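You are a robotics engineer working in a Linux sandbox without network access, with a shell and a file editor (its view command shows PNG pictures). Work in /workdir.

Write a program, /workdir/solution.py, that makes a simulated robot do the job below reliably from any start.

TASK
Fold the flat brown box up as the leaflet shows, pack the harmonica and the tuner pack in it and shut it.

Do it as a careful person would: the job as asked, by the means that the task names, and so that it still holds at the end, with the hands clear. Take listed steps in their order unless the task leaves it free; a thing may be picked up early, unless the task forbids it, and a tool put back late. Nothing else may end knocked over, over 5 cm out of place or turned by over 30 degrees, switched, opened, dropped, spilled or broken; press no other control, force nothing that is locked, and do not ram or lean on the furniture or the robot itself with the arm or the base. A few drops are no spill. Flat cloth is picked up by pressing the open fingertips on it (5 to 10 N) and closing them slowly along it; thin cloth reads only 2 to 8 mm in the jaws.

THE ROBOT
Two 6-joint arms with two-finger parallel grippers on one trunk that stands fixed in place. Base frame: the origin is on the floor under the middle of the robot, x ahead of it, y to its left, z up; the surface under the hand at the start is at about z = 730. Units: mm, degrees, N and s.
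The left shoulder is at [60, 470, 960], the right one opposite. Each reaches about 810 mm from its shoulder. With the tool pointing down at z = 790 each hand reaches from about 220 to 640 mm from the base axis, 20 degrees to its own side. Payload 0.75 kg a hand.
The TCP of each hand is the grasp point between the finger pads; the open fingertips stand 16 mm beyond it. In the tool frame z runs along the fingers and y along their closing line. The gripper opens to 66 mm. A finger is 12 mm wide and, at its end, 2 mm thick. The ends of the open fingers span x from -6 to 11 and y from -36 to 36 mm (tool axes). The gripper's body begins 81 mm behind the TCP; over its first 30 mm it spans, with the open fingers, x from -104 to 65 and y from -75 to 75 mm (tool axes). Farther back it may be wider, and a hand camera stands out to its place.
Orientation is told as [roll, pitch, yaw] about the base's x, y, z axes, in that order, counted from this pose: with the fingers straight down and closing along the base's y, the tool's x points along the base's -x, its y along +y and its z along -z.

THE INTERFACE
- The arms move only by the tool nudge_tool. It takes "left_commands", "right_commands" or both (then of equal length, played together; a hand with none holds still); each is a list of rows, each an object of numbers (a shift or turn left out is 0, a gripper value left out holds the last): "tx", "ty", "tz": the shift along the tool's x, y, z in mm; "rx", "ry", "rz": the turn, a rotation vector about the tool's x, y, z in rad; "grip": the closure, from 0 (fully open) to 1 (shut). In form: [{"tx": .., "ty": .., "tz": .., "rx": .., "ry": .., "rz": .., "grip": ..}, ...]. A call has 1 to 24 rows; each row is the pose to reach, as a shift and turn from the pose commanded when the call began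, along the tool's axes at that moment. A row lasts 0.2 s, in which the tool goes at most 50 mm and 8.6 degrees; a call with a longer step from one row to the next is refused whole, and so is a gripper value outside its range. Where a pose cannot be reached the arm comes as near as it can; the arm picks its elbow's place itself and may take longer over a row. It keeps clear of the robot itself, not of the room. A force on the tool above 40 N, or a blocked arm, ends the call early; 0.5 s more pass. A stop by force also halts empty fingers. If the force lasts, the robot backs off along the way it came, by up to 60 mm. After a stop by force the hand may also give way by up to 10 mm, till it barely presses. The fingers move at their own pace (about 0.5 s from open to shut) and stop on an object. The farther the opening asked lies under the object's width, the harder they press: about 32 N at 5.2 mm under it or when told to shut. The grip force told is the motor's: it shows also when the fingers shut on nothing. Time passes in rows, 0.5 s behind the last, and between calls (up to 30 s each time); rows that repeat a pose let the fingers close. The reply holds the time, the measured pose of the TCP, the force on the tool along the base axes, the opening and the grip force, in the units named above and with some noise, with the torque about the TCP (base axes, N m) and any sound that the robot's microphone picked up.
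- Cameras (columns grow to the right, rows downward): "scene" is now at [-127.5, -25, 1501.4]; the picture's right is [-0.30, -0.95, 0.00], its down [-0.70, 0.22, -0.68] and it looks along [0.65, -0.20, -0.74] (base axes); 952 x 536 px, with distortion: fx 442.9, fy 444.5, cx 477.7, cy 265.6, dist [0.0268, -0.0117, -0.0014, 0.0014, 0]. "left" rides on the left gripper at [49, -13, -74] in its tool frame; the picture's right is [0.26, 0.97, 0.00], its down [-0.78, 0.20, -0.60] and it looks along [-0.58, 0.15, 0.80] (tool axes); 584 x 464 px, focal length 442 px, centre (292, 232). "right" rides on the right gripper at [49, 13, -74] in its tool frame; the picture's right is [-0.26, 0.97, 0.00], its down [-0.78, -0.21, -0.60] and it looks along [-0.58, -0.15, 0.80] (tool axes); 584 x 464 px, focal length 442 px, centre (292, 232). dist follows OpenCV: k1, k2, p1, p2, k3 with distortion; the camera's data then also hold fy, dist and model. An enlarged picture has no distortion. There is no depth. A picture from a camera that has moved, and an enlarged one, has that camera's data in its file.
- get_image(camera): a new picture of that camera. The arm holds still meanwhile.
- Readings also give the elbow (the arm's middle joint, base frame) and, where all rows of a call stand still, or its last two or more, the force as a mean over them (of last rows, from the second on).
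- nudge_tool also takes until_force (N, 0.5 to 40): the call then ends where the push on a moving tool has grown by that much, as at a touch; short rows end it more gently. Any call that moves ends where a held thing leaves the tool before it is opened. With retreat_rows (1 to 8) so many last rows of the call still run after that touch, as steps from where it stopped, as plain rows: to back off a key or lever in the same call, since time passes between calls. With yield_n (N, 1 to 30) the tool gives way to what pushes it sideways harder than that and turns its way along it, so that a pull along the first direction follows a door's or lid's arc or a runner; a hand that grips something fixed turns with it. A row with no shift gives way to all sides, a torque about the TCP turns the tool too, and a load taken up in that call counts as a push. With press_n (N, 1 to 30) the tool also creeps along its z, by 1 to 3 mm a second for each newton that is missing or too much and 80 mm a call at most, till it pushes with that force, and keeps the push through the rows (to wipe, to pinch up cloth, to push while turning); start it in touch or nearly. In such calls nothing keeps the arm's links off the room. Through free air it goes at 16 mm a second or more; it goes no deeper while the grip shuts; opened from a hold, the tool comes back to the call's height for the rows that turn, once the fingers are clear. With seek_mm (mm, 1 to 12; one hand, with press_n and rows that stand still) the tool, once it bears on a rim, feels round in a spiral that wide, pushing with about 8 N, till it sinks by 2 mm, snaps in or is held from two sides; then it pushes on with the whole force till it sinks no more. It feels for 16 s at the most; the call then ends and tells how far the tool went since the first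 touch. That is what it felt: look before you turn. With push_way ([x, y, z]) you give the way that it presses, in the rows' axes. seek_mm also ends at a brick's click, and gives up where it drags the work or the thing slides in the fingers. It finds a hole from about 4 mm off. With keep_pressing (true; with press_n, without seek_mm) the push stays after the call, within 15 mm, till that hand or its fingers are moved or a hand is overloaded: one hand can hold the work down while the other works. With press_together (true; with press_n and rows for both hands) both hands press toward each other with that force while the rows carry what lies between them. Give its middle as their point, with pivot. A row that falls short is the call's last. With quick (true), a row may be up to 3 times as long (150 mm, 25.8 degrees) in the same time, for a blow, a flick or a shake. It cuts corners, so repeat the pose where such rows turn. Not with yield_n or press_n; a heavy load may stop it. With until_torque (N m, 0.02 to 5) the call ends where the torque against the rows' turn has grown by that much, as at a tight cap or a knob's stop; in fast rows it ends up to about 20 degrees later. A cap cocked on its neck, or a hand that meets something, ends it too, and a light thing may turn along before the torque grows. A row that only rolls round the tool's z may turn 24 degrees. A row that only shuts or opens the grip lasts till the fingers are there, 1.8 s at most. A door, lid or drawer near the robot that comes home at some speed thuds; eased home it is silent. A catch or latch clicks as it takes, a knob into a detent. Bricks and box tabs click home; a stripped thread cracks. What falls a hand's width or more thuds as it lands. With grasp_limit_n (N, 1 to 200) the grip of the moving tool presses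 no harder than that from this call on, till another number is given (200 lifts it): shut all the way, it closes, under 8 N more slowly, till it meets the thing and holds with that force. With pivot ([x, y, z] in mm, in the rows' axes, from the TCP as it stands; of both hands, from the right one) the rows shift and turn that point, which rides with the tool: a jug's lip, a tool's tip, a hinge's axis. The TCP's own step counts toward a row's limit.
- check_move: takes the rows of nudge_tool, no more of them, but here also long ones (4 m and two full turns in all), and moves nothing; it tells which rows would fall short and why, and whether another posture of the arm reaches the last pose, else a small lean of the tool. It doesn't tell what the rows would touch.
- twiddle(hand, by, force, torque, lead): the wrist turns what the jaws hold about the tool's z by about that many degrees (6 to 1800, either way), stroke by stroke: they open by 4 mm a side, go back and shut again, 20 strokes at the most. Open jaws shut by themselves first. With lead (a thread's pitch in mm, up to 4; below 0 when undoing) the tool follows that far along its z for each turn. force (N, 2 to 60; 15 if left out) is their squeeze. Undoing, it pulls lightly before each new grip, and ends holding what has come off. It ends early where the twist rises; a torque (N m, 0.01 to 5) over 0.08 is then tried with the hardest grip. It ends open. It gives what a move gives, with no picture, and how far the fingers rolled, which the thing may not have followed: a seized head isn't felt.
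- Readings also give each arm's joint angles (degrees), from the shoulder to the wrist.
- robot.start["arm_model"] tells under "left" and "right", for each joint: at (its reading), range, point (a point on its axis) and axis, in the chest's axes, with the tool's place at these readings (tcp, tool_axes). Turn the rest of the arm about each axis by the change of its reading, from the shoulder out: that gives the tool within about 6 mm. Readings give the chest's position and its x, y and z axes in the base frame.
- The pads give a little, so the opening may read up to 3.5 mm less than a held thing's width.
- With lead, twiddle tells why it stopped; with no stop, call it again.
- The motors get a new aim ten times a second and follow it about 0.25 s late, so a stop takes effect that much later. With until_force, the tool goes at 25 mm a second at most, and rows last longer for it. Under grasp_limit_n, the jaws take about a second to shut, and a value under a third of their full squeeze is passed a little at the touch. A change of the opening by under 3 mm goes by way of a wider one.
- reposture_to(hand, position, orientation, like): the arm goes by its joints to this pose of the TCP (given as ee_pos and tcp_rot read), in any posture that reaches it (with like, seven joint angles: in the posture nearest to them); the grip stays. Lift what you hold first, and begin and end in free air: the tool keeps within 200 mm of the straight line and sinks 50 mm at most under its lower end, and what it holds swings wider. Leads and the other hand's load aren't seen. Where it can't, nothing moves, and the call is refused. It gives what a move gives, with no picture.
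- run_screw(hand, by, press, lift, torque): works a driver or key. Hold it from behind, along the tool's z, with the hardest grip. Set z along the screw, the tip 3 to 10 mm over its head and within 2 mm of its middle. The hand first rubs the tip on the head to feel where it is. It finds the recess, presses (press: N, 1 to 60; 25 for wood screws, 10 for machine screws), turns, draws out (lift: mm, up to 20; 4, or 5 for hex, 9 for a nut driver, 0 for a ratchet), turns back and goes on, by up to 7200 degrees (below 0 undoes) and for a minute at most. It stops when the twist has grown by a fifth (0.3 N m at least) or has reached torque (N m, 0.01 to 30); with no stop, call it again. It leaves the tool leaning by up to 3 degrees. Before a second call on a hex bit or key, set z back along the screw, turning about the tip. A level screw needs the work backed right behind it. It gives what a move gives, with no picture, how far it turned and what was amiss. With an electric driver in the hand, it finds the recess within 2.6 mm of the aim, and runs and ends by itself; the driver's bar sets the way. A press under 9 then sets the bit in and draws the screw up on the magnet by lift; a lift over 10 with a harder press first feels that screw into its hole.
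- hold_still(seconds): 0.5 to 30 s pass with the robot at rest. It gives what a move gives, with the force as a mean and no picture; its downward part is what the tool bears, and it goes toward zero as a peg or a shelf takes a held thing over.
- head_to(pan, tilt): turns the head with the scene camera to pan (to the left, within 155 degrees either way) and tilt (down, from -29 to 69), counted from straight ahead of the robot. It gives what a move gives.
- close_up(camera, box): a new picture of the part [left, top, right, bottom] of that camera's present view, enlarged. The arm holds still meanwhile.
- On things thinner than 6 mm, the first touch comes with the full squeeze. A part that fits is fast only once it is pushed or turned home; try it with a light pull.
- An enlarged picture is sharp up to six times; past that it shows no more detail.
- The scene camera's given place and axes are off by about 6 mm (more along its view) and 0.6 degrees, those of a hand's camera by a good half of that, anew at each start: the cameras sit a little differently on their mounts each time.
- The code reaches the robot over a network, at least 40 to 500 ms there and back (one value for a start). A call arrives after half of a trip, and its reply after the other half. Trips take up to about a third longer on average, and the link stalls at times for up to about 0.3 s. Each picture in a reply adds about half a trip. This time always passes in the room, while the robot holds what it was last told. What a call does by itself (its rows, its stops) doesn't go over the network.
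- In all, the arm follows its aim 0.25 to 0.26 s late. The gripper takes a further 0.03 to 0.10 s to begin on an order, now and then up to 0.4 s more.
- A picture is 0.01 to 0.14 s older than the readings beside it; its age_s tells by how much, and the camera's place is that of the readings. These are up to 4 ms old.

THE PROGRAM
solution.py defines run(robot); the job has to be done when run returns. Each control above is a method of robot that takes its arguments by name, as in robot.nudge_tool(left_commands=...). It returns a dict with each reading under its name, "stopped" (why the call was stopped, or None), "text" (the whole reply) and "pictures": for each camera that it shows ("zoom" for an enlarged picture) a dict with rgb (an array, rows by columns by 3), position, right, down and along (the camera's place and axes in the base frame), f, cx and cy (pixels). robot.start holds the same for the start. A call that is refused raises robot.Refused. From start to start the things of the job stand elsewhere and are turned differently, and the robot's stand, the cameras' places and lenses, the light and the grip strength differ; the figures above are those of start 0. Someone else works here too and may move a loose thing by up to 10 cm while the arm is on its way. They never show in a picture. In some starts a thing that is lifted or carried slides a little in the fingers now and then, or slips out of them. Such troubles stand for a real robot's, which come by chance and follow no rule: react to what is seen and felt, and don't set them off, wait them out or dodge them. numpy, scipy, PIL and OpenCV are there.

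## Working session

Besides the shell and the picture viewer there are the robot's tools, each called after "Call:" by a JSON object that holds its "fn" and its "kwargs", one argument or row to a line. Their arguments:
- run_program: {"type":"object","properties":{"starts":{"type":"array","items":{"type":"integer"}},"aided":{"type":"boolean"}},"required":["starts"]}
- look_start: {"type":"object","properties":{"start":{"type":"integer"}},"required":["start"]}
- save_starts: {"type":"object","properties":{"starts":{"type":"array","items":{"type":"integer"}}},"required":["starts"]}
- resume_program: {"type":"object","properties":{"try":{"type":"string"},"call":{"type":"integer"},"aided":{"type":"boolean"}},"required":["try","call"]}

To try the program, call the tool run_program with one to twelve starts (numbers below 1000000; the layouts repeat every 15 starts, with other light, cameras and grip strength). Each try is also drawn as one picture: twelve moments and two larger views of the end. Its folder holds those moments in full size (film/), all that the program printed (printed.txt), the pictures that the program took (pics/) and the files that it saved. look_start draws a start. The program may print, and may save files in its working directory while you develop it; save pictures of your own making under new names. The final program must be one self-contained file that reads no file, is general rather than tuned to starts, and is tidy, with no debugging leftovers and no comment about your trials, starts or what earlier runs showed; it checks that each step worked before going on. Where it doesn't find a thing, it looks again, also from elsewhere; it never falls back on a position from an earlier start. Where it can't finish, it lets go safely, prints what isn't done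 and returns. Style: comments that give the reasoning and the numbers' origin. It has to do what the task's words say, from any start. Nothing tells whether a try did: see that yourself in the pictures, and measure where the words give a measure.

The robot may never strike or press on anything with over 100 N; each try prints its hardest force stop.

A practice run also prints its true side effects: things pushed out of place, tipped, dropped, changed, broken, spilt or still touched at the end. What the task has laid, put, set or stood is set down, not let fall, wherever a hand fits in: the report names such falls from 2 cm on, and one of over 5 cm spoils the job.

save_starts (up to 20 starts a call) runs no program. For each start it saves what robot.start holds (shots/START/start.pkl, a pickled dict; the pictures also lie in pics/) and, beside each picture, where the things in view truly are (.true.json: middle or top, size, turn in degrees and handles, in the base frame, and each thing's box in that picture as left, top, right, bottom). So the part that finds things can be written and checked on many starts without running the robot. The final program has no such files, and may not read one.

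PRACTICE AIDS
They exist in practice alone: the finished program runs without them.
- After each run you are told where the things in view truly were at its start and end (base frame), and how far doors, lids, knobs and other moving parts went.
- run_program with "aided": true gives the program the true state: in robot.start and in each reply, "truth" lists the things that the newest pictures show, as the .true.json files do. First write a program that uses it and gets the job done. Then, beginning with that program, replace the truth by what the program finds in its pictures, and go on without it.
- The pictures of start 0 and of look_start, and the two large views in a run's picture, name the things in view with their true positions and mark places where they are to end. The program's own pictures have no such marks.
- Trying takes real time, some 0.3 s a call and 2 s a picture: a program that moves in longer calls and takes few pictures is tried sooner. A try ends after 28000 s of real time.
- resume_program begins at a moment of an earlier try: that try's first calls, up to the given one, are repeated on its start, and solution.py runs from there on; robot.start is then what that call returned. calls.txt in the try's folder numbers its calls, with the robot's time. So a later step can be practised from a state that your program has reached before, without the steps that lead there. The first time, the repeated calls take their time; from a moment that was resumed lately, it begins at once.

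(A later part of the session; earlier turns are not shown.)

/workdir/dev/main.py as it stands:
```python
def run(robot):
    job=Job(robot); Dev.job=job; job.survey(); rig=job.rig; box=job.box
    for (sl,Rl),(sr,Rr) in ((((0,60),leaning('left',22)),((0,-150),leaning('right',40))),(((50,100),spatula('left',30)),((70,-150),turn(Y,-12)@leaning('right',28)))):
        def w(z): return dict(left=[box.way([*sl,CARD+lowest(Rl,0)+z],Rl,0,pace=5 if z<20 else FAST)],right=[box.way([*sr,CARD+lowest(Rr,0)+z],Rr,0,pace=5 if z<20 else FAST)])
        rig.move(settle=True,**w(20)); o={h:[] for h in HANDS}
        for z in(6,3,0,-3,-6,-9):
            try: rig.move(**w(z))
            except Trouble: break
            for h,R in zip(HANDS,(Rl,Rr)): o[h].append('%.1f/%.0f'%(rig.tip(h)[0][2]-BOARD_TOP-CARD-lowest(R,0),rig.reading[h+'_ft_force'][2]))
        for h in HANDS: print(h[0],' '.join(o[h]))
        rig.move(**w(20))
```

```bash
cd /workdir && ls -la . src dev && wc -l src/*.py dev/*.py && cat dev/build.sh && cat src/a_kin.py
```

```text
.:
total 116
drwxr-xr-x  9 agent agent  4096 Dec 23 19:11 .
drwxr-xr-x 22 root  root   4096 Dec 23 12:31 ..
drwxr-xr-x  2 agent agent  4096 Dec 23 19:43 dev
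drwxr-xr-x  2 agent agent  4096 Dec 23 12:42 pics
drwxr-xr-x 48 agent agent  4096 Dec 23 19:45 runs
drwxr-xr-x 17 agent agent  4096 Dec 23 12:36 shots
-rw-r--r--  1 agent agent 79940 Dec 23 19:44 solution.py
drwxr-xr-x  2 agent agent  4096 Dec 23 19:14 src
drwxr-xr-x  2 agent agent  4096 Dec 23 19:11 src_old
drwxr-xr-x  3 agent agent  4096 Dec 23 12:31 start0

dev:
total 168
drwxr-xr-x 2 agent agent 4096 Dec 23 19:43 .
drwxr-xr-x 9 agent agent 4096 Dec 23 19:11 ..
-rw-r--r-- 1 agent agent 2647 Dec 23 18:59 ba0.py
-rw-r--r-- 1 agent agent   72 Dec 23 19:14 build.sh
-rw-r--r-- 1 agent agent 1181 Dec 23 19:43 cal.py
-rw-r--r-- 1 agent agent  980 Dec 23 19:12 col.py
-rw-r--r-- 1 agent agent  625 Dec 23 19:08 crop.py
-rw-r--r-- 1 agent agent 6240 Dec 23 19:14 devkit.py
-rw-r--r-- 1 agent agent 7667 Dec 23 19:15 dry.py
-rw-r--r-- 1 agent agent  189 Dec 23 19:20 dryall.sh
-rw-r--r-- 1 agent agent  534 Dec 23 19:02 drymain.py
-rw-r--r-- 1 agent agent  658 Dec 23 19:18 drysum.py
-rw-r--r-- 1 agent agent  928 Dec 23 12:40 e1.py
-rw-r--r-- 1 agent agent 1280 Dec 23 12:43 e2.py
-rw-r--r-- 1 agent agent 1655 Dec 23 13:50 e3.py
-rw-r--r-- 1 agent agent 2459 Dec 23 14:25 e4.py
-rw-r--r-- 1 agent agent 1038 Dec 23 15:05 e5.py
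-rw-r--r-- 1 agent agent  406 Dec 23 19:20 ed.py
-rw-r--r-- 1 agent agent 2080 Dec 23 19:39 env.py
-rw-r--r-- 1 agent agent 1074 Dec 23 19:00 fing.py
-rw-r--r-- 1 agent agent 1215 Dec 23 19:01 fing2.py
-rw-r--r-- 1 agent agent  740 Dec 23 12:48 fitcal.py
-rw-r--r-- 1 agent agent 2407 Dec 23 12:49 fitmodel.py
-rw-r--r-- 1 agent agent 2340 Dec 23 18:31 head.py
-rw-r--r-- 1 agent agent 1340 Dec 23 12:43 kin.py
-rw-r--r-- 1 agent agent 3022 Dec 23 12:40 lib0.py
-rw-r--r-- 1 agent agent 5527 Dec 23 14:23 lib1.py
-rw-r--r-- 1 agent agent  817 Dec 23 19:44 main.py
-rw-r--r-- 1 agent agent  972 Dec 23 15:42 main_keep.py
-rw-r--r-- 1 agent agent  321 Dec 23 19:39 mc.py
-rw-r--r-- 1 agent agent  617 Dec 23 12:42 mont.py
-rw-r--r-- 1 agent agent  213 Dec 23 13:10 setup0.py
-rw-r--r-- 1 agent agent  772 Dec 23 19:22 t1.py
-rw-r--r-- 1 agent agent  612 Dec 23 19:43 t2.py
-rw-r--r-- 1 agent agent 1573 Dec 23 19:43 t3.py
-rw-r--r-- 1 agent agent  817 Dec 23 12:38 u.py
-rw-r--r-- 1 agent agent 1558 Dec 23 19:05 val.py
-rw-r--r-- 1 agent agent 3905 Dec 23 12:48 vis.py
-rw-r--r-- 1 agent agent 1146 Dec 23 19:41 vw.py

src:
total 96
drwxr-xr-x 2 agent agent  4096 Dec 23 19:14 .
drwxr-xr-x 9 agent agent  4096 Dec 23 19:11 ..
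-rw-r--r-- 1 agent agent  4759 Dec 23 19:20 a_kin.py
-rw-r--r-- 1 agent agent  7131 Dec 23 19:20 b_motion.py
-rw-r--r-- 1 agent agent  5928 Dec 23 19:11 c_box.py
-rw-r--r-- 1 agent agent 20521 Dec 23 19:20 d_eyes.py
-rw-r--r-- 1 agent agent 33999 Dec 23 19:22 e_job.py
-rw-r--r-- 1 agent agent   545 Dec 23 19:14 f_run.py
   111 src/a_kin.py
   147 src/b_motion.py
   125 src/c_box.py
   386 src/d_eyes.py
   632 src/e_job.py
    21 src/f_run.py
    44 dev/ba0.py
    23 dev/cal.py
    15 dev/col.py
    10 dev/crop.py
    94 dev/devkit.py
   134 dev/dry.py
     7 dev/drymain.py
    12 dev/drysum.py
    21 dev/e1.py
    24 dev/e2.py
    30 dev/e3.py
    45 dev/e4.py
    19 dev/e5.py
    10 dev/ed.py
    34 dev/env.py
    17 dev/fing.py
    26 dev/fing2.py
    14 dev/fitcal.py
    46 dev/fitmodel.py
    45 dev/head.py
    22 dev/kin.py
    57 dev/lib0.py
    94 dev/lib1.py
    11 dev/main.py
    20 dev/main_keep.py
     7 dev/mc.py
    11 dev/mont.py
     4 dev/setup0.py
    12 dev/t1.py
     5 dev/t2.py
    25 dev/t3.py
    18 dev/u.py
    23 dev/val.py
    62 dev/vis.py
    16 dev/vw.py
  2479 total
cd /workdir; cat src/[a-y]_*.py dev/devkit.py dev/main.py > solution.py
import re

import cv2
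import numpy as np
from scipy.ndimage import gaussian_filter1d, map_coordinates
from scipy.optimize import least_squares
from scipy.spatial.transform import Rotation

# --------------------------------------------------------------------------- arms

HANDS = {"left": 1, "right": -1}            # the sign of each shoulder's y
X, Y, Z = np.eye(3)
DOWN = np.diag([-1.0, 1.0, -1.0])           # tool axes at roll = pitch = yaw = 0
FLANGE = np.array([[0, 0, 1.0], [0, 1, 0], [-1, 0, 0]])
# Link lengths as in robot.start["arm_model"].
UPPER_ARM, FOREARM, HAND = np.array([60.0, 0, 300]), 300.0, 199.8
TIP = np.array([3.6, 0, 16.5])              # middle between the fingertips, tool frame
OPEN = 66.0
REACH = 575.0       # shoulder to wrist; at 585 the shoulder joint is at its stop
PLATE = 180, 830    # x and z of the front edge of the plate that the arms stand on
# Corners of the rail, the camera and the bracket that stand out from a gripper, tool frame.
BODY = np.array([(x, y, z) for x in (-20, 20) for y in (-76, 76) for z in (-72, -100)]
                + [(65, y, -71) for y in (-26, 26)] + [(-110, y, -93) for y in (-22, 22)])


class Trouble(Exception):
    """A step cannot go on as planned."""


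def turn(axis, degrees):
    return cv2.Rodrigues(np.radians(degrees) * np.asarray(axis, float))[0]


def rotvec(R):
    return Rotation.from_matrix(R).as_rotvec()


def spin(i, radians):
    """Rotation about coordinate axis i; much quicker than the general form."""
    c, s, j, k = np.cos(radians), np.sin(radians), (i + 1) % 3, (i + 2) % 3
    R = np.eye(3)
    R[j, j], R[k, k], R[k, j], R[j, k] = c, c, s, -s
    return R


def shoulder(hand):
    return np.array([60.1, 470.0 * HANDS[hand] - 0.1, 960.0])


def forward(hand, q):
    """TCP position and axes at joint angles q, with a point on and the axis of each joint."""
    s, q = -HANDS[hand], np.radians(q)
    p, R, points, axes = shoulder(hand), np.eye(3), [], []
    chain = ((2, s, q[0], 0 * X), (1, 1, q[1], UPPER_ARM), (1, 1, q[2] - np.pi / 2, FOREARM * X),
             (0, s, q[3], 0 * X), (1, 1, q[4], 0 * X), (0, s, q[5], HAND * X))
    for i, sign, angle, link in chain:
        points.append(p)
        axes.append(R[:, i] * sign)
        R = R @ spin(i, angle * sign)
        p = p + R @ link
    return p, R @ FLANGE, np.array(points), np.array(axes)


def inverse(hand, p, R):
    """Joint angles for a TCP pose (elbow up, wrist bent down), or None out of reach."""
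    s, w = -HANDS[hand], p - HAND * R[:, 2] - shoulder(hand)
    waist, d, upper = np.arctan2(w[1], w[0]), np.linalg.norm(w), np.linalg.norm(UPPER_ARM)
    if d >= upper + FOREARM:
        return None
    up = np.arctan2(np.hypot(w[0], w[1]), w[2]) - np.arccos((upper**2 + d**2 - FOREARM**2) / (2 * upper * d))
    bend = np.pi - np.arccos((upper**2 + FOREARM**2 - d**2) / (2 * upper * FOREARM))
    lift = up - np.arctan2(UPPER_ARM[0], UPPER_ARM[2])
    M = (spin(2, waist) @ spin(1, up + bend - np.pi / 2)).T @ R @ FLANGE.T
    return np.degrees([s * waist, lift, up + bend - lift, s * np.arctan2(M[1, 0], -M[2, 0]),
                       np.arccos(np.clip(M[0, 0], -1, 1)), s * np.arctan2(M[0, 1], M[0, 2])])


def aim(fingers, closing):
    """Tool axes with the fingers along one direction and the closing line nearest another."""
    z = np.asarray(fingers, float) / np.linalg.norm(fingers)
    y = np.asarray(closing, float) - z * (z @ closing)
    y /= np.linalg.norm(y)
    return np.stack([np.cross(y, z), y, z], 1)


def leaning(hand, tilt, closing=None):
    """Fingers down, tilted along y away from the hand's shoulder. By default they close
    along x, with the bulky camera bracket on the upper side."""
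    s, t = HANDS[hand], np.radians(tilt)
    return aim([0, -s * np.sin(t), -np.cos(t)], s * X if closing is None else closing)


def reaching(hand, x, tilt):
    """As leaning, but pointing outward at the ends of the working range: near the robot that
    keeps the gripper off the arms' mounting plate, far from it it gives reach."""
    k = np.clip((x - 400) / 150, -1, 1)
    return turn(Z, HANDS[hand] * k * 20) @ turn(Y, -k * 10) @ leaning(hand, tilt)


def spatula(hand, tilt, yaw=0.0):
    """Leaning with one finger under the other: the lower one (its tool y has the sign of
    HANDS[hand]) is a ramp that slides under a panel. The camera bracket points away from
    the robot; the other way round the wrist's roll would be at its stop."""
    s, t = HANDS[hand], np.radians(tilt)
    return turn(Z, s * yaw) @ leaning(hand, tilt, np.array([0, np.cos(t), -s * np.sin(t)]))


def read_pose(reply, hand):
    R = Rotation.from_euler("xyz", reply[hand + "_tcp_rot"], degrees=True).as_matrix() @ DOWN
    return np.array(reply[hand + "_ee_pos"], float), R
```

```bash
cd /workdir && cat src/b_motion.py src/c_box.py
```

```text
# Each joint acts as a spring behind a band of dry friction. Both were measured from the
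# readings: how far a joint trails its order when moving, and how it yields to a push.
TRAIL = np.array([0.08, 0.85, 0.25, 0.18, 0.15, 0.18])      # degrees
STIFFNESS = np.array([1.2, 4.8, 3.7, 1.2, 1.8, 0.3])        # N m per degree
FAST, SLOW = 40.0, 10.0                                     # mm per row of 0.2 s


class Way:
    """A waypoint: fingertip place and tool axes in the base frame, the opening (None keeps
    it), the force the tool is to exert there, the pace to it and rows to rest there."""

    def __init__(self, p, R, gap=None, force=(0, 0, 0), pace=FAST, rest=0):
        self.p, self.R, self.force = np.array(p, float), R, np.array(force, float)
        self.gap, self.pace, self.rest = gap, pace, rest


class Arm:
    """Turns true fingertip poses into orders for one soft, miscalibrated arm."""

    def __init__(self, hand, reply):
        self.hand = hand
        self.offset = np.zeros(6)       # true joint angles minus read ones
        self.sag = np.zeros(6)          # what the order has to lead the reading by, at rest
        self.heading = np.zeros(6)      # which side of its friction band each joint is on
        self.gap = OPEN
        self.adopt(reply)

    def adopt(self, reply):
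        """Take the measured pose as the ordered one, as the robot does after a stop."""
        self.order = read_pose(reply, self.hand)
        self.q = inverse(self.hand, *self.order)
        self.force = np.zeros(3)

    def tip(self, q=None):
        p, R = forward(self.hand, (self.q if q is None else q) + self.offset)[:2]
        return p + R @ TIP, R

    def solve(self, p, R):
        """The readings of the joints at which the fingertips truly have this pose."""
        q = inverse(self.hand, p - R @ TIP, R)
        if q is None:
            raise Trouble("a place is out of the %s hand's reach" % self.hand)
        return q - self.offset

    def plan(self, ways):
        """One (joints, opening, force) for each row along the waypoints."""
        rows, (p, R), force, gap, ways = [], self.tip(), self.force, self.gap, list(ways)
        while ways:
            w = ways.pop(0)
            ends = np.array([self.solve(p, R), self.solve(w.p, w.R)])
            if np.ptp(ends[:, 5]) > 110:        # the shortest turn may lead over the wrist's stop
                ways[:0] = [Way((p + w.p) / 2, self.tip(ends.mean(0))[1], pace=w.pace), w]
                continue
            spun, to_gap = rotvec(R.T @ w.R), gap if w.gap is None else w.gap
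            n = int(np.ceil(max(1, np.linalg.norm(w.p - p) / w.pace, np.degrees(np.linalg.norm(spun)) / 7.5,
                                np.linalg.norm(w.force - force) / 6) - 1e-6))
            rows += [(self.solve(p + (w.p - p) * f, R @ Rotation.from_rotvec(spun * f).as_matrix()),
                      gap + (to_gap - gap) * f, force + (w.force - force) * f)
                     for f in list(np.arange(1, n + 1) / n) + [1.0] * w.rest]
            p, R, force, gap = w.p, w.R, w.force, to_gap
        return rows

    def advance(self, q, gap, force):
        """The order that brings the joints to q while the fingertip exerts the force."""
        self.heading = np.clip(self.heading + (q - self.q) / 0.1, -1, 1)
        self.q, self.gap, self.force = q, gap, force
        p, R, points, axes = forward(self.hand, q)
        torque = np.cross(axes, p + R @ TIP - points) @ force / 1000
        return forward(self.hand, q + self.sag + TRAIL * self.heading + torque / STIFFNESS)[:2] + (gap,)


class Rig:
    """The robot with both arms."""

    def __init__(self, robot):
        self.robot, self.reading, self.sounds = robot, robot.start, ""
        self.arms = {hand: Arm(hand, robot.start) for hand in HANDS}

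    def call(self, name, **arguments):
        reply = getattr(self.robot, name)(**arguments)
        if "left_ee_pos" in reply:
            self.reading = reply
        self.sounds += " ".join(line for line in reply["text"].split("\n") if "heard" in line)
        return reply

    def joints(self, hand):
        return inverse(hand, *read_pose(self.reading, hand))

    def tip(self, hand):
        """Where the fingertips truly are."""
        return self.arms[hand].tip(self.joints(hand))

    def gap(self, hand):
        return self.reading[hand + "_finger_gap"]

    def move(self, settle=False, carrying=False, **ways):
        """Play the waypoints given for each hand together. With settle the hands end in
        free air, and what they fall short by there is added to later orders."""
        plans = {hand: self.arms[hand].plan(w) for hand, w in ways.items()}
        rows = [{hand: self.arms[hand].advance(*plan[min(i, len(plan) - 1)]) for hand, plan in plans.items()}
                for i in range(max(map(len, plans.values())))]
        while rows:
            rows = self.divided(rows)
            stop = self.send(rows[:24])
            if not stop:
                rows = rows[24:]
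                continue
            # The robot takes card that slides between the open fingers for a lost load.
            row = re.search(r"row (\d+).*held thing left", stop)
            if row and not carrying:
                rows = rows[int(row.group(1)) - (len(rows) > 1 and int(row.group(1)) > 1):]
                continue
            for hand in plans:
                self.arms[hand].adopt(self.reading)
            raise Trouble(stop)
        if settle:
            for hand in plans:
                arm = self.arms[hand]
                arm.sag = arm.sag + 0.8 * (arm.q - self.joints(hand))

    def divided(self, rows):
        """The rows with steps put in where one would exceed the 50 mm or 8.6 degrees allowed."""
        last, out = {hand: self.arms[hand].order for hand in rows[0]}, []
        for new in rows:
            shift = {hand: new[hand][0] - last[hand][0] for hand in new}
            spun = {hand: rotvec(last[hand][1].T @ new[hand][1]) for hand in new}
            n = 1 + int(max(max(np.linalg.norm(shift[hand]) / 49, np.degrees(np.linalg.norm(spun[hand])) / 8.4)
                            for hand in new))
            out += [{hand: (last[hand][0] + shift[hand] * f,
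                            last[hand][1] @ Rotation.from_rotvec(spun[hand] * f).as_matrix(), new[hand][2])
                     for hand in new} for f in np.arange(1, n + 1) / n]
            last = new
        return out

    def send(self, rows):
        """One call of the robot; returns why it was stopped, if it was."""
        commands = {}
        for hand in rows[0]:
            p0, R0 = self.arms[hand].order
            commands[hand + "_commands"] = [
                dict(zip(("tx", "ty", "tz", "rx", "ry", "rz", "grip"),
                         map(float, np.r_[R0.T @ (p - p0), rotvec(R0.T @ R), np.clip(1 - gap / OPEN, 0, 1)])))
                for p, R, gap in (row[hand] for row in rows)]
        reply = self.call("nudge_tool", **commands)
        for hand in rows[0]:
            self.arms[hand].order = read_pose(reply, hand) if reply["stopped"] else rows[-1][hand][:2]
        return reply["stopped"]
# ---------------------------------------------------------------------------- the box
# The box frame has its origin under the middle of the floor, y towards the front wall and
# z up. All sizes were measured in pictures of the flat blank.

BOARD_TOP, BOARD_WIDTH, CARD = 738.0, 330.0, 3.0


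def mirrored(half):
    return half + [(-x, y) for x, y in half[::-1]]


def make_panels():
    """name: (parent, outward direction, distance of the crease from the middle, flat outline)"""
    panels = {
        "floor": (None, None, 0, mirrored([(86.5, -81.5), (86.5, 81.5)])),
        "front": ("floor", Y, 81.5, mirrored([(86.5, 81.5), (87.8, 85), (87.8, 134.5)])),
        "top": ("front", Y, 134.5, mirrored([(83.8, 134.5), (83.8, 141.2)])),
        "inner": ("top", Y, 141.2, mirrored([(83.8, 141.2), (81, 192), (65.5, 192), (63.8, 195),
                                             (32, 195), (30.3, 192)])),
        "back": ("floor", -Y, 81.5, mirrored([(86.4, -134.7), (86.4, -81.5)])),
        "lid": ("back", -Y, 134.7, mirrored([(82.3, -287.7), (82.3, -134.7)])),
        "flap": ("lid", -Y, 287.7, mirrored([(66, -332.3), (77, -287.7)])),
    }
    ear = [(89.6, 78.3), (137.6, 78.3), (137.6, 118), (127.5, 137.8), (89.6, 137.8)]
    wing = [(82.3, -281), (127, -263.8), (127, -190.3), (118, -173), (109, -160), (100, -150),
            (90.7, -143), (82.3, -141)]
    for s in (1, -1):
        for name, parent, outward, crease, outline in (
                ("side", "floor", s * X, 86.5, [(86.5, -78.3), (139.3, -78.3), (139.3, 78.3), (86.5, 78.3)]),
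                ("front ear", ("side", s), Y, 78.3, ear),
                ("back ear", ("side", s), -Y, 78.3, [(x, -y) for x, y in ear[::-1]]),
                ("wing", "lid", s * X, 82.3, wing)):
            panels[name, s] = (parent, outward, crease, [(s * x, y) for x, y in outline[::s]])
    return panels


PANELS = make_panels()


def inside(outline, points):
    """Which of the points lie within the outline."""
    a = np.array(outline, float)
    b = np.roll(a, -1, 0)
    x, y = points[:, :1], points[:, 1:2]
    crosses = (a[:, 1] > y) != (b[:, 1] > y)
    at = a[:, 0] + (y - a[:, 1]) * (b[:, 0] - a[:, 0]) / np.where(crosses, b[:, 1] - a[:, 1], 1)
    return (crosses & (x < at)).sum(1) % 2 == 1


def finger(which, gap):
    """Points on the last 48 mm of a finger (which: the sign of its tool y), from TIP.
    It tapers on all four sides, as measured in pictures."""
    depth, across = (a.ravel() for a in np.meshgrid(np.arange(0, 48.1, 0.5), np.linspace(0, 1, 5)))
    x = (-5.1 - 0.376 * depth) * (1 - across) + (5.1 + 0.298 * depth) * across
    return np.concatenate([np.stack([x, which * (gap / 2 + y), -depth], 1)
                           for y in (0.107 * depth, 1.8 + 0.46 * depth)])


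class Box:
    """Where the box lies and how far each crease is folded."""

    def __init__(self, x, y, yaw):
        self.put(x, y, yaw)
        self.angles = dict.fromkeys(PANELS, 0.0)
        self.folded = None, None

    def put(self, x, y, yaw):
        self.p, self.yaw, self.R = np.array([x, y, BOARD_TOP]), yaw, turn(Z, yaw)

    def fold(self, name, angles=()):
        """Rotation and shift that take a panel from the flat blank into the box frame."""
        parent, outward, crease, _ = PANELS[name]
        if parent is None:
            return np.eye(3), np.zeros(3)
        R0, p0 = self.fold(parent, angles)
        R = turn(np.cross(outward, Z), dict(angles).get(name, self.angles[name]))
        hinge = outward * crease + Z * CARD / 2
        return R0 @ R, p0 + R0 @ (hinge - R @ hinge)

    def folds(self):
        """The rotations and the shifts of all panels."""
        key = tuple(self.angles.values())
        if self.folded[0] != key:
            self.folded = key, [np.array(a) for a in zip(*map(self.fold, PANELS))]
        return self.folded[1]

    def corners(self, angles=()):
        """The corners of all panels in the base frame."""
        placed = [(np.array(PANELS[name][3]), *self.fold(name, angles)) for name in PANELS]
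        return self.p + np.concatenate([outline @ R[:, :2].T + p for outline, R, p in placed]) @ self.R.T

    def way(self, p, R, gap=None, force=(0, 0, 0), **how):
        """A waypoint given in the box frame."""
        return Way(self.p + self.R @ np.asarray(p, float), self.R @ R, gap, self.R @ np.asarray(force, float), **how)


def touching(name, placed, spot, R, gap, which):
    """TIP's place at which a finger, its tip over a spot of the flat blank, just touches the
    outer face of that panel, placed as given. A finger that slants meets the panel's edge
    before its tip meets the face, which this takes into account. which = 0 is both fingers."""
    Rp, pp = placed
    local = Rp.T @ R
    tip = np.array([*spot, 0.0]) - local @ (Y * which * gap / 2)
    points = tip + np.concatenate([finger(w, gap) for w in ([which] if which else [1, -1])]) @ local.T
    over = inside(PANELS[name][3], points)
    return pp + Rp @ (tip - Z * (points[over, 2].max() if over.any() else 0))


def hooking(name, placed, depth, R, gap, which):
    """TIP's place, in the cross-section square to a panel's crease, at which a finger that
    comes from outside meets the panel with its tip that far below the free edge."""
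    (Rp, pp), (_, outward, crease, outline) = placed, PANELS[name]
    end = max(np.array(outline) @ outward[:2])
    section = [outward * end + Z * z for z in np.arange(0, CARD + 0.1, 0.5)]
    section = pp + np.array(section + [outward * r for r in np.arange(crease, end, 0.5)]) @ Rp.T
    points = finger(which, gap) @ R.T
    z = section[0, 2] - depth - points[:, 2].min()
    level = np.abs(section[:, 2:] - z - points[:, 2]) < 0.5
    return outward * ((section @ outward)[:, None] - points @ outward)[level].max() + Z * z


def lowest(R, gap):
    """How far the fingers reach below TIP."""
    return -min((finger(w, gap) @ R.T)[:, 2].min() for w in (1, -1))
```

```bash
cd /workdir && cat src/d_eyes.py
```

```text
# ---------------------------------------------------------------------------- seeing

FLUTE = 8.5         # pitch of the corrugation, which shows as dashes on edges cut across it
# Place and axes of each hand's camera in the tool frame.
MOUNTS = {"left": (np.array([48.6, -12.7, -74.5]), aim([-0.577, 0.153, 0.802], [-0.776, 0.205, -0.597])),
          "right": (np.array([48.5, 12.8, -73.8]), aim([-0.577, -0.153, 0.802], [-0.776, -0.205, -0.597]))}


def unit(vectors):
    return vectors / (np.linalg.norm(vectors, axis=-1, keepdims=True) + 1e-9)


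def dot(a, b):
    return (a * b).sum(-1)


def bulk(hand, q, gap):
    """Balls (x, y, z, radius) that together hold an arm."""
    p, R, joints, _ = forward(hand, q)
    tool = np.array([(2, w * (gap / 2 + 0.25 * d), 16 - d, 7 + 0.3 * d) for w in (1, -1) for d in range(0, 80, 10)]
                    + [(0, y, -70, 27) for y in range(-60, 61, 30)] + [(0, 0, z, 42) for z in (-110, -150, -190)]
                    + [(54, -13 * HANDS[hand], -68, 24), (-82, 0, -98, 38), (-42, 0, -100, 26)])
    links = np.concatenate([np.linspace(joints[1], joints[2], 8), np.linspace(joints[2], joints[4], 8)])
    return np.r_[np.c_[p + tool[:, :3] @ R.T, tool[:, 3]], np.c_[links, np.full(len(links), 40)]]


class View:
    """A picture without distortion, and where it was taken from."""

    def __init__(self, camera, picture, arms):
        self.camera, self.arms = camera, arms
        self.rgb = picture["rgb"].astype(np.float32)
        self.focus = np.array([picture["f"], picture.get("fy", picture["f"])])
        self.centre = np.array([picture["cx"], picture["cy"]]) - 0.5
        u, _, v = np.linalg.svd(np.stack([picture[k] for k in ("right", "down", "along")], 1))
        self.given = self.pose = np.array(picture["position"], float), u @ v
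        # Brown card stands out from the grey board and arms in any light.
        card = cv2.GaussianBlur(self.rgb[..., 0] - 0.5 * self.rgb[..., 2], (0, 0), 0.7)
        self.card = card / np.percentile(card, 90)

    def pixels(self, points):
        local = (points - self.pose[0]) @ self.pose[1]
        return self.centre + self.focus * local[..., :2] / np.maximum(local[..., 2:], 1)

    def scale(self, point):
        """Pixels to the millimetre at a point."""
        return self.focus[0] / np.linalg.norm(point - self.pose[0])

    def shows(self, points):
        """Which points are in the picture, with neither an arm nor their plate before them."""
        eye, uv = self.pose[0], self.pixels(points)
        rays, balls = points - eye, self.arms[:, :3] - eye
        along = np.minimum(unit(rays) @ balls.T, np.linalg.norm(rays, axis=1)[:, None])
        hidden = (dot(balls, balls) - along * (2 * unit(rays) @ balls.T - along) < self.arms[:, 3] ** 2) & (along > 45)
        plate = eye[0] + rays[:, 0] * (PLATE[1] - eye[2]) / rays[:, 2] < PLATE[0] + 4
        return ~hidden.any(1) & ~plate & ((uv > 3) & (uv < np.array(self.card.shape[::-1]) - 4)).all(1)

    def at(self, pixels, image):
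        """Values at pixels; NaN outside the picture."""
        return map_coordinates(image, [pixels[..., 1], pixels[..., 0]], order=1, cval=np.nan)

    def project(self, points, extents, outward):
        """Pieces of edge as they lie in the picture: middles, extents and outward normals."""
        uv = self.pixels(points)
        along = self.pixels(points + extents / 2) - self.pixels(points - extents / 2)
        normal = unit(along[:, ::-1] * [1, -1])
        return uv, along, normal * np.sign(dot(self.pixels(points + outward) - uv, normal))[:, None]

    def likeness(self, uv, along, normal, fluted, reach, blur):
        """How much each piece looks like its kind of edge, at offsets along its normal. A rim
        is a drop from card to something dark; a fluted edge is a band that flickers."""
        offsets = np.arange(-reach - 4 * blur, reach + 4 * blur + 0.1, 0.5)
        patch = self.at(uv[:, None, None] + offsets[:, None, None] * normal[:, None, None]
                        + (np.arange(12)[:, None] - 5.5) / 8 * along[:, None, None], self.card)

        def smooth(profile, times=1, order=0):
            return gaussian_filter1d(profile, 2 * blur * times, axis=1, order=order, truncate=3 / times ** 0.5)

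        flicker = np.abs(patch[..., 4:] - patch[..., :-4]).mean(2)
        value = np.where(fluted[:, None], 4 * (smooth(flicker) - smooth(flicker, 3)),
                         -5 * blur * smooth(patch.mean(2), order=1)) / (smooth(patch.mean(2)) + 0.1)
        keep = np.abs(offsets) <= reach
        return offsets[keep], np.nan_to_num(value[:, keep])

    def find(self, uv, along, normal, fluted, reach, blur=1.2):
        """The pixels at which the pieces are found, and which of them are."""
        offsets, value = self.likeness(uv, along, normal, fluted, reach, blur)
        best = np.argmax(np.minimum(value, 0.5 + 0.2 * value) * (1 - 0.4 * (offsets / reach) ** 2), 1)
        k = np.clip(best, 1, len(offsets) - 2)
        a, b, c = (value[np.arange(len(k)), k + i] for i in (-1, 0, 1))
        shift = offsets[k] + 0.25 * np.clip((a - c) / np.minimum(a - 2 * b + c, -1e-6), -2, 2)
        return uv + shift[:, None] * normal, (b > 0.3) & (k == best)

    def best_of(self, uv, normal, blur):
        """Which of many placings (rows of uv) of rims with these normals fits best."""
        level = cv2.GaussianBlur(np.clip(self.card, 0, 0.7), (0, 0), blur)
        slope = np.pad(np.stack(np.gradient(level)[::-1], -1) * blur, ((1, 1), (1, 1), (0, 0)))
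        u, v = (np.clip(uv[..., i] + 1.5, 0, slope.shape[1 - i] - 1).astype(int) for i in (0, 1))
        return np.argmin(np.maximum(dot(slope[v, u], normal), -0.13).sum(-1))


def cut_up(a, b, length):
    """Middles and extents of the pieces of a line that keep clear of its ends."""
    n, step = int(np.linalg.norm(b - a) / length - 0.3), unit(b - a) * length
    return [((a + b) / 2 + (i - (n - 1) / 2) * step, step) for i in range(n)]


def make_pieces():
    """The outlines of the flat panels in pieces: panel, middle, extent, outward normal and
    whether the piece is a crease."""
    pieces = []
    for k, (*_, outline) in enumerate(PANELS.values()):
        corners = np.c_[outline, np.full(len(outline), CARD / 2)]
        for a, b in zip(corners, np.roll(corners, -1, 0)):
            for middle, extent in cut_up(a, b, FLUTE):
                out = np.cross(unit(extent), Z)
                out = -out if inside(outline, middle[None] + out / 2)[0] else out
                crease = any(inside(other, middle[None] + out / 2)[0] for *_, other in PANELS.values())
                pieces.append((k, middle, extent, out, crease))
    return map(np.array, zip(*pieces))


class Outline:
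    """The pieces of the box's edges that a view shows."""

    PANEL, MIDDLE, EXTENT, OUT, CREASE = make_pieces()

    def __init__(self, box, view, names=PANELS, flutes=True, whole=False):
        R, p = box.folds()
        eye = box.R.T @ (view.pose[0] - box.p)
        eyes = np.einsum("kji,kj->ki", R, eye - p)         # the eye as each flat panel sees it
        mine = np.isin(self.PANEL, [k for k, name in enumerate(PANELS) if name in names])
        panel, middle, extent, out, crease = (a[mine] for a in (self.PANEL, self.MIDDLE, self.EXTENT, self.OUT, self.CREASE))
        ray = unit(eyes[panel] - middle)
        side = unit(np.cross(extent, ray))
        side *= np.sign(dot(side, out) + 1e-9)[:, None]
        facing = (np.abs(out[:, 0]) > 0.5) & ~crease & (dot(ray, out) > 0)
        fluted = facing & (dot(ray, out) > 0.45) & flutes
        middle = middle + side * CARD / 2 * np.where(crease, 1, np.abs(side[:, 2]) * ~facing)[:, None]

        def covered(points, beyond):
            """Whether the ray to each point meets a panel before it, or that far beyond."""
            points, hit = np.einsum("kij,kj->ki", R[panel], points) + p[panel], False
            for k, (*_, outline) in enumerate(PANELS.values()):
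                local = (points - p[k]) @ R[k]
                back = unit(eyes[k] - local)
                t = (CARD / 2 - local[:, 2]) / np.where(np.abs(back[:, 2]) > 1e-6, back[:, 2], 1e-6)
                hit = hit | (t > -beyond) & (panel != k) & inside(outline, local + t[:, None] * back)
            return hit

        rim = ~covered(middle + 2 * side, 500) & ~covered(middle + 5 * side, 500)
        keep = ~covered(middle, -4) & (fluted | rim) & (np.abs(dot(unit(extent), ray)) < 0.9)
        if not whole:
            keep &= view.shows(box.p + (np.einsum("kij,kj->ki", R[panel], middle) + p[panel]) @ box.R.T)
        self.panel, self.fluted = panel[keep], fluted[keep]
        self.flat = middle[keep], extent[keep], side[keep]

    def pieces(self, box):
        """Middles, extents and outward normals in the base frame."""
        R, p = box.folds()
        middle, extent, side = (np.einsum("kij,kj->ki", (box.R @ R)[self.panel], a) for a in self.flat)
        return middle + p[self.panel] @ box.R.T + box.p, extent, side


def solve(misses, x, prior, spread, scale):
    """Parameters near a prior that make the misses (pixels) small; those far above the scale
    count little, as they come from other things' edges."""
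    def costs(x):
        miss = misses(x)
        return np.r_[np.sign(miss) * scale * np.sqrt(np.log1p((miss / scale) ** 2)), (x - prior) / spread]
    return least_squares(costs, x, x_scale=spread, max_nfev=12).x


def moved(pose, error):
    """A pose shifted (mm) and turned (degrees) in its own axes."""
    return pose[0] + pose[1] @ error[:3], pose[1] @ turn(error[3:], 1)


def finger_rims():
    """Pieces of the open fingers' ends and near edges as a hand's camera sees them (tool
    frame, measured in pictures). Here the dark side is the inner one."""
    pieces = []
    for w in (1, -1):
        corner = TIP + [4.8, w * 33.1, -0.6]
        for line, inward in ((-8.4 * X, w * Y - Z), (np.array([5.3, w * 8.9, -24]), w * Y - X)):
            pieces += [(*piece, inward) for piece in cut_up(corner, corner + line, np.linalg.norm(line) / 6.5)]
    return [np.array(a) for a in zip(*pieces)]


def grid(*axes):
    return np.stack(np.meshgrid(*axes), -1).reshape(-1, len(axes))


def family(name):
    """A panel and all that hang on it."""
    return [name] + [n for child in PANELS if PANELS[child][0] == name for n in family(child)]


def best_placing(view, pieces, about, tries):
    """Of many shifts and turns (x, y, degrees) of rims, the one that fits best."""
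    points, normal = pieces[0], view.project(*pieces)[2]
    arm, angle = (points - about) * [1, 1, 0], np.radians(tries[:, 2:])[..., None]
    placed = points + arm * (np.cos(angle) - 1) + np.cross(Z, arm) * np.sin(angle) + (tries * [1, 1, 0])[:, None]
    return tries[view.best_of(view.pixels(placed), normal, 5 * view.scale(about))]


def search(view, box, shift, spin_by):
    """Put the box where its rims fit best, within a shift (mm) and a turn (degrees)."""
    pieces, steps = [a[::2] for a in Outline(box, view, flutes=False, whole=True).pieces(box)], np.arange(-shift, shift + 1, 8.0)
    dx, dy, by = best_placing(view, pieces, box.p, grid(steps, steps, np.arange(-spin_by, spin_by + 1, 3.0)))
    box.put(box.p[0] + dx, box.p[1] + dy, box.yaw + by)


def fit(view, box, names=PANELS, free=()):
    """Refine the box's pose and the angles of the free creases on the edges of the named
    panels. Returns how many pieces of edge bear that out, and how many ought to."""
    def place(x):
        box.put(*x[:3])
        box.angles.update(zip(free, x[3:]))

    def misses(x):
        place(x)
        return dot(view.pixels(outline.pieces(box)[0]) - found, normal)[seen]

    x = prior = np.array([*box.p[:2], box.yaw, *(box.angles[name] for name in free)])
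    spread, scale = np.r_[5, 5, 2.5, [4] * len(free)], view.scale(box.p)
    for reach in (9, 5, 2.5, 2):
        outline = Outline(box, view, names)
        uv, along, normal = view.project(*outline.pieces(box))
        found, seen = view.find(uv, along, normal, outline.fluted, reach * scale, 0.8 * scale)
        x = solve(misses, x, prior, spread, reach * scale / 4)
        place(x)
    return int((np.abs(misses(x)) < 0.9 * scale).sum()), len(seen)


def scan(view, box, name, low, high):
    """Set a crease to the angle that its panels' edges bear out best: those that are found
    count for an angle, those that are missing against it."""
    names, scale = family(name), view.scale(box.p)
    lever = max(max(np.array(PANELS[n][3]) @ PANELS[name][1][:2]) for n in names) - PANELS[name][2]

    def support(angle):
        box.angles[name] = angle
        outline = Outline(box, view, names)
        value = view.likeness(*view.project(*outline.pieces(box)), outline.fluted, 2 * scale, 0.8 * scale)[1]
        return (np.clip(value.max(1), 0, 0.6) - 0.25).sum()

    box.angles[name] = max(np.arange(low, high, np.degrees(3 / lever)), key=support)


def locate(view, box, scans, locked):
    """Find the box near where it was, and measure the scanned creases."""
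    unsure = {panel for name, *_ in scans for panel in family(name)}
    free = [name for name in PANELS if box.angles[name] and name not in locked]
    fit(view, box, [name for name in PANELS if name not in unsure], [name for name in free if name not in unsure])
    for name, low, high in scans:
        scan(view, box, name, low, high)
    return fit(view, box, free=[name for name in PANELS if box.angles[name] and name not in locked])


def find_board(view, box):
    """The board's middle line near the box, from its far edge: a rim of the light table."""
    def edge(x):
        R = turn(Z, x[1])
        along = np.arange(-440, 290, 12.0)[:, None] * R[:, 1]
        return box.p + (x[0] + BOARD_WIDTH / 2) * R[:, 0] + along, 0 * along + 12 * R[:, 1], 0 * along - R[:, 0]

    x = best_placing(view, edge([0, 0]), box.p, grid(np.arange(-110, 111, 4.0), [0], np.arange(-8, 8.1, 1)))[::2]
    for reach in (8, 3):
        uv, along, normal = view.project(*edge(x))
        found, seen = view.find(uv, along, normal, np.zeros(len(uv), bool), reach * view.scale(box.p))
        x = solve(lambda x: dot(view.pixels(edge(x)[0]) - found, normal)[seen], x, x, np.array([20, 5]), reach / 4)
    return Box(*(box.p + x[0] * turn(Z, x[1])[:, 0])[:2], x[1]) if seen.sum() > 20 else None


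def find_item(view, name, board):
    """An item's x, y and the yaw of its length, or None. The patch of its colour has to have
    the outline of the orange pack, or of the bright cover on the harmonica."""
    rgb = cv2.GaussianBlur(view.rgb, (0, 0), 1)
    level = rgb.sum(2)
    # The darkest part of the picture is grey, which gives the light's colour and strength.
    red, green, blue = np.moveaxis(rgb / np.median(rgb[level < np.percentile(level, 35)], 0), 2, 0)
    if name == "harmonica":
        mask, corners = (blue > 1.6) & (red < 1.25 * blue), grid([-42, 42], [-11, 11], [17, 20])
    else:
        mask, corners = (red > 1.3) & (green < 0.7 * red) & (blue < 0.45 * red), grid([-35, 35], [-24, 24], [0, 22])
    mask = cv2.morphologyEx(mask.astype(np.uint8), cv2.MORPH_OPEN, np.ones((3, 3)))
    directions, fits = np.array([turn(Z, a)[:2, 0] for a in range(0, 360, 12)]).T, []
    for patch in cv2.findContours(mask, cv2.RETR_EXTERNAL, cv2.CHAIN_APPROX_SIMPLE)[0]:
        ray = view.pose[1] @ np.r_[(patch[:, 0].mean(0) - view.centre) / view.focus, 1]
        guess = view.pose[0] + ray * (BOARD_TOP + corners[:, 2].mean() - view.pose[0][2]) / ray[2]
        scale, extent = view.scale(guess), (patch[:, 0] @ directions).max(0)
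        if cv2.contourArea(patch) < 500 * scale ** 2 or abs((guess - board.p) @ board.R[:, 0]) > BOARD_WIDTH / 2 + 50:
            continue

        def misses(x):
            points = [x[0], x[1], BOARD_TOP] + corners @ turn(Z, x[2]).T
            return ((view.pixels(points) @ directions).max(0) - extent) / scale

        for yaw in (0, 60, 120):
            x = solve(misses, np.r_[guess[:2], yaw], np.r_[guess[:2], yaw], np.array([50, 50, 500]), 4)
            fits.append((np.abs(misses(x)).mean(), *x))
    note(view, fits)
    return np.array(min(fits)[1:]) if fits and min(fits)[0] < 2.5 else None


class Eyes:
    """The three cameras and their errors."""

    def __init__(self, rig):
        self.rig = rig
        self.errors = {camera: np.zeros(6) for camera in ("scene", *HANDS)}
        rig.call("head_to", pan=0, tilt=52)
        self.whole = self.view("scene", rig.call("get_image", camera="scene")["pictures"]["scene"])

    def view(self, camera, picture):
        rig = self.rig
        view = View(camera, picture, np.concatenate([bulk(hand, rig.joints(hand) + rig.arms[hand].offset, rig.gap(hand))
                                                     for hand in HANDS]))
        if camera in HANDS:     # the camera's given place tells the joints' angles at that moment
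            R = view.given[1] @ MOUNTS[camera][1].T
            view.joints = inverse(camera, view.given[0] - R @ MOUNTS[camera][0], R)
        return self.aimed(view)

    def aimed(self, view):
        """The view, with its pose set by the present calibration."""
        pose = view.given
        if view.camera in HANDS:
            view.tool = p, R = forward(view.camera, view.joints + self.rig.arms[view.camera].offset)[:2]
            pose = p + R @ MOUNTS[view.camera][0], R @ MOUNTS[view.camera][1]
        view.pose = moved(pose, self.errors[view.camera])
        return view

    def scene(self, points, margin):
        """An enlarged picture that shows the points and a margin (mm) round them."""
        uv = self.whole.pixels(np.concatenate([points + margin * (X + Y), points - margin * (X + Y)]))
        size = np.array(self.whole.card.shape[::-1])
        part = np.r_[np.clip(uv.min(0), 0, size - 40), np.clip(uv.max(0), 40, size)].astype(int).tolist()
        return self.view("scene", self.rig.call("close_up", camera="scene", box=part)["pictures"]["zoom"])

    def hand(self, hand):
        return self.view(hand, self.rig.call("get_image", camera=hand)["pictures"][hand])

    def calibrate(self, box, views):
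        """The arms' joint offsets, the cameras' errors and the flat blank's pose that explain
        all pictures of it. The fingers in a hand's pictures tie its camera to the tool.
        Returns the share of edges that agree, for the camera that does worst."""
        rims = finger_rims()

        def place(x):
            box.put(*x[:3])
            self.errors["scene"] = x[3:9]
            for hand, (offset, error) in zip(HANDS, x[9:].reshape(2, 2, 6)):
                self.rig.arms[hand].offset, self.errors[hand] = offset, error
            for view in views:
                self.aimed(view)

        def in_base(view, on_hand, pieces):
            p, R = view.tool if on_hand else (box.p, box.R)
            return p + pieces[0] @ R.T, pieces[1] @ R.T, pieces[2] @ R.T

        def misses(x, cameras=self.errors):
            place(x)
            return np.concatenate([dot(view.pixels(in_base(view, on_hand, pieces)[0]) - found, normal)[seen]
                                   for view, on_hand, pieces, normal, found, seen in matches if view.camera in cameras])

        # The spreads are the errors that the robot's description owns up to.
        x = prior = np.r_[box.p[:2], box.yaw, np.zeros(30)]
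        spread = np.r_[20, 20, 2, 6, 6, 9, [0.6] * 3, ([1.2] * 6 + [3.5] * 3 + [0.35] * 3) * 2]
        shifts = np.arange(-72, 73, 6)
        for step, reach in enumerate((12, 8, 4, 2.5)):
            place(x)
            matches = []
            for view in views:
                blank = Outline(box, view, flutes=False, whole=view.camera in HANDS).flat
                for on_hand, pieces in [(False, blank)] + [(True, rims)] * (view.camera in HANDS):
                    uv, along, normal = view.project(*in_base(view, on_hand, pieces))
                    if step == 0 and view.camera in HANDS:
                        tries = grid(shifts / 2, shifts / 2, [0]) if on_hand else grid(shifts, shifts, np.radians([-5, -2.5, 0, 2.5, 5]))
                        placed = uv + tries[:, None, :2] + tries[:, 2:, None] * (uv - view.centre)[:, ::-1] * [-1, 1]
                        uv = placed[view.best_of(placed, normal, 5)]
                    matches.append((view, on_hand, pieces, normal, *view.find(uv, along, normal, np.zeros(len(uv), bool), reach)))
            x = solve(misses, x, prior, spread, reach / 4)
        note(self, matches)
        return min(np.mean(np.abs(misses(x, [camera])) < 1.5) for camera in self.errors)
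```

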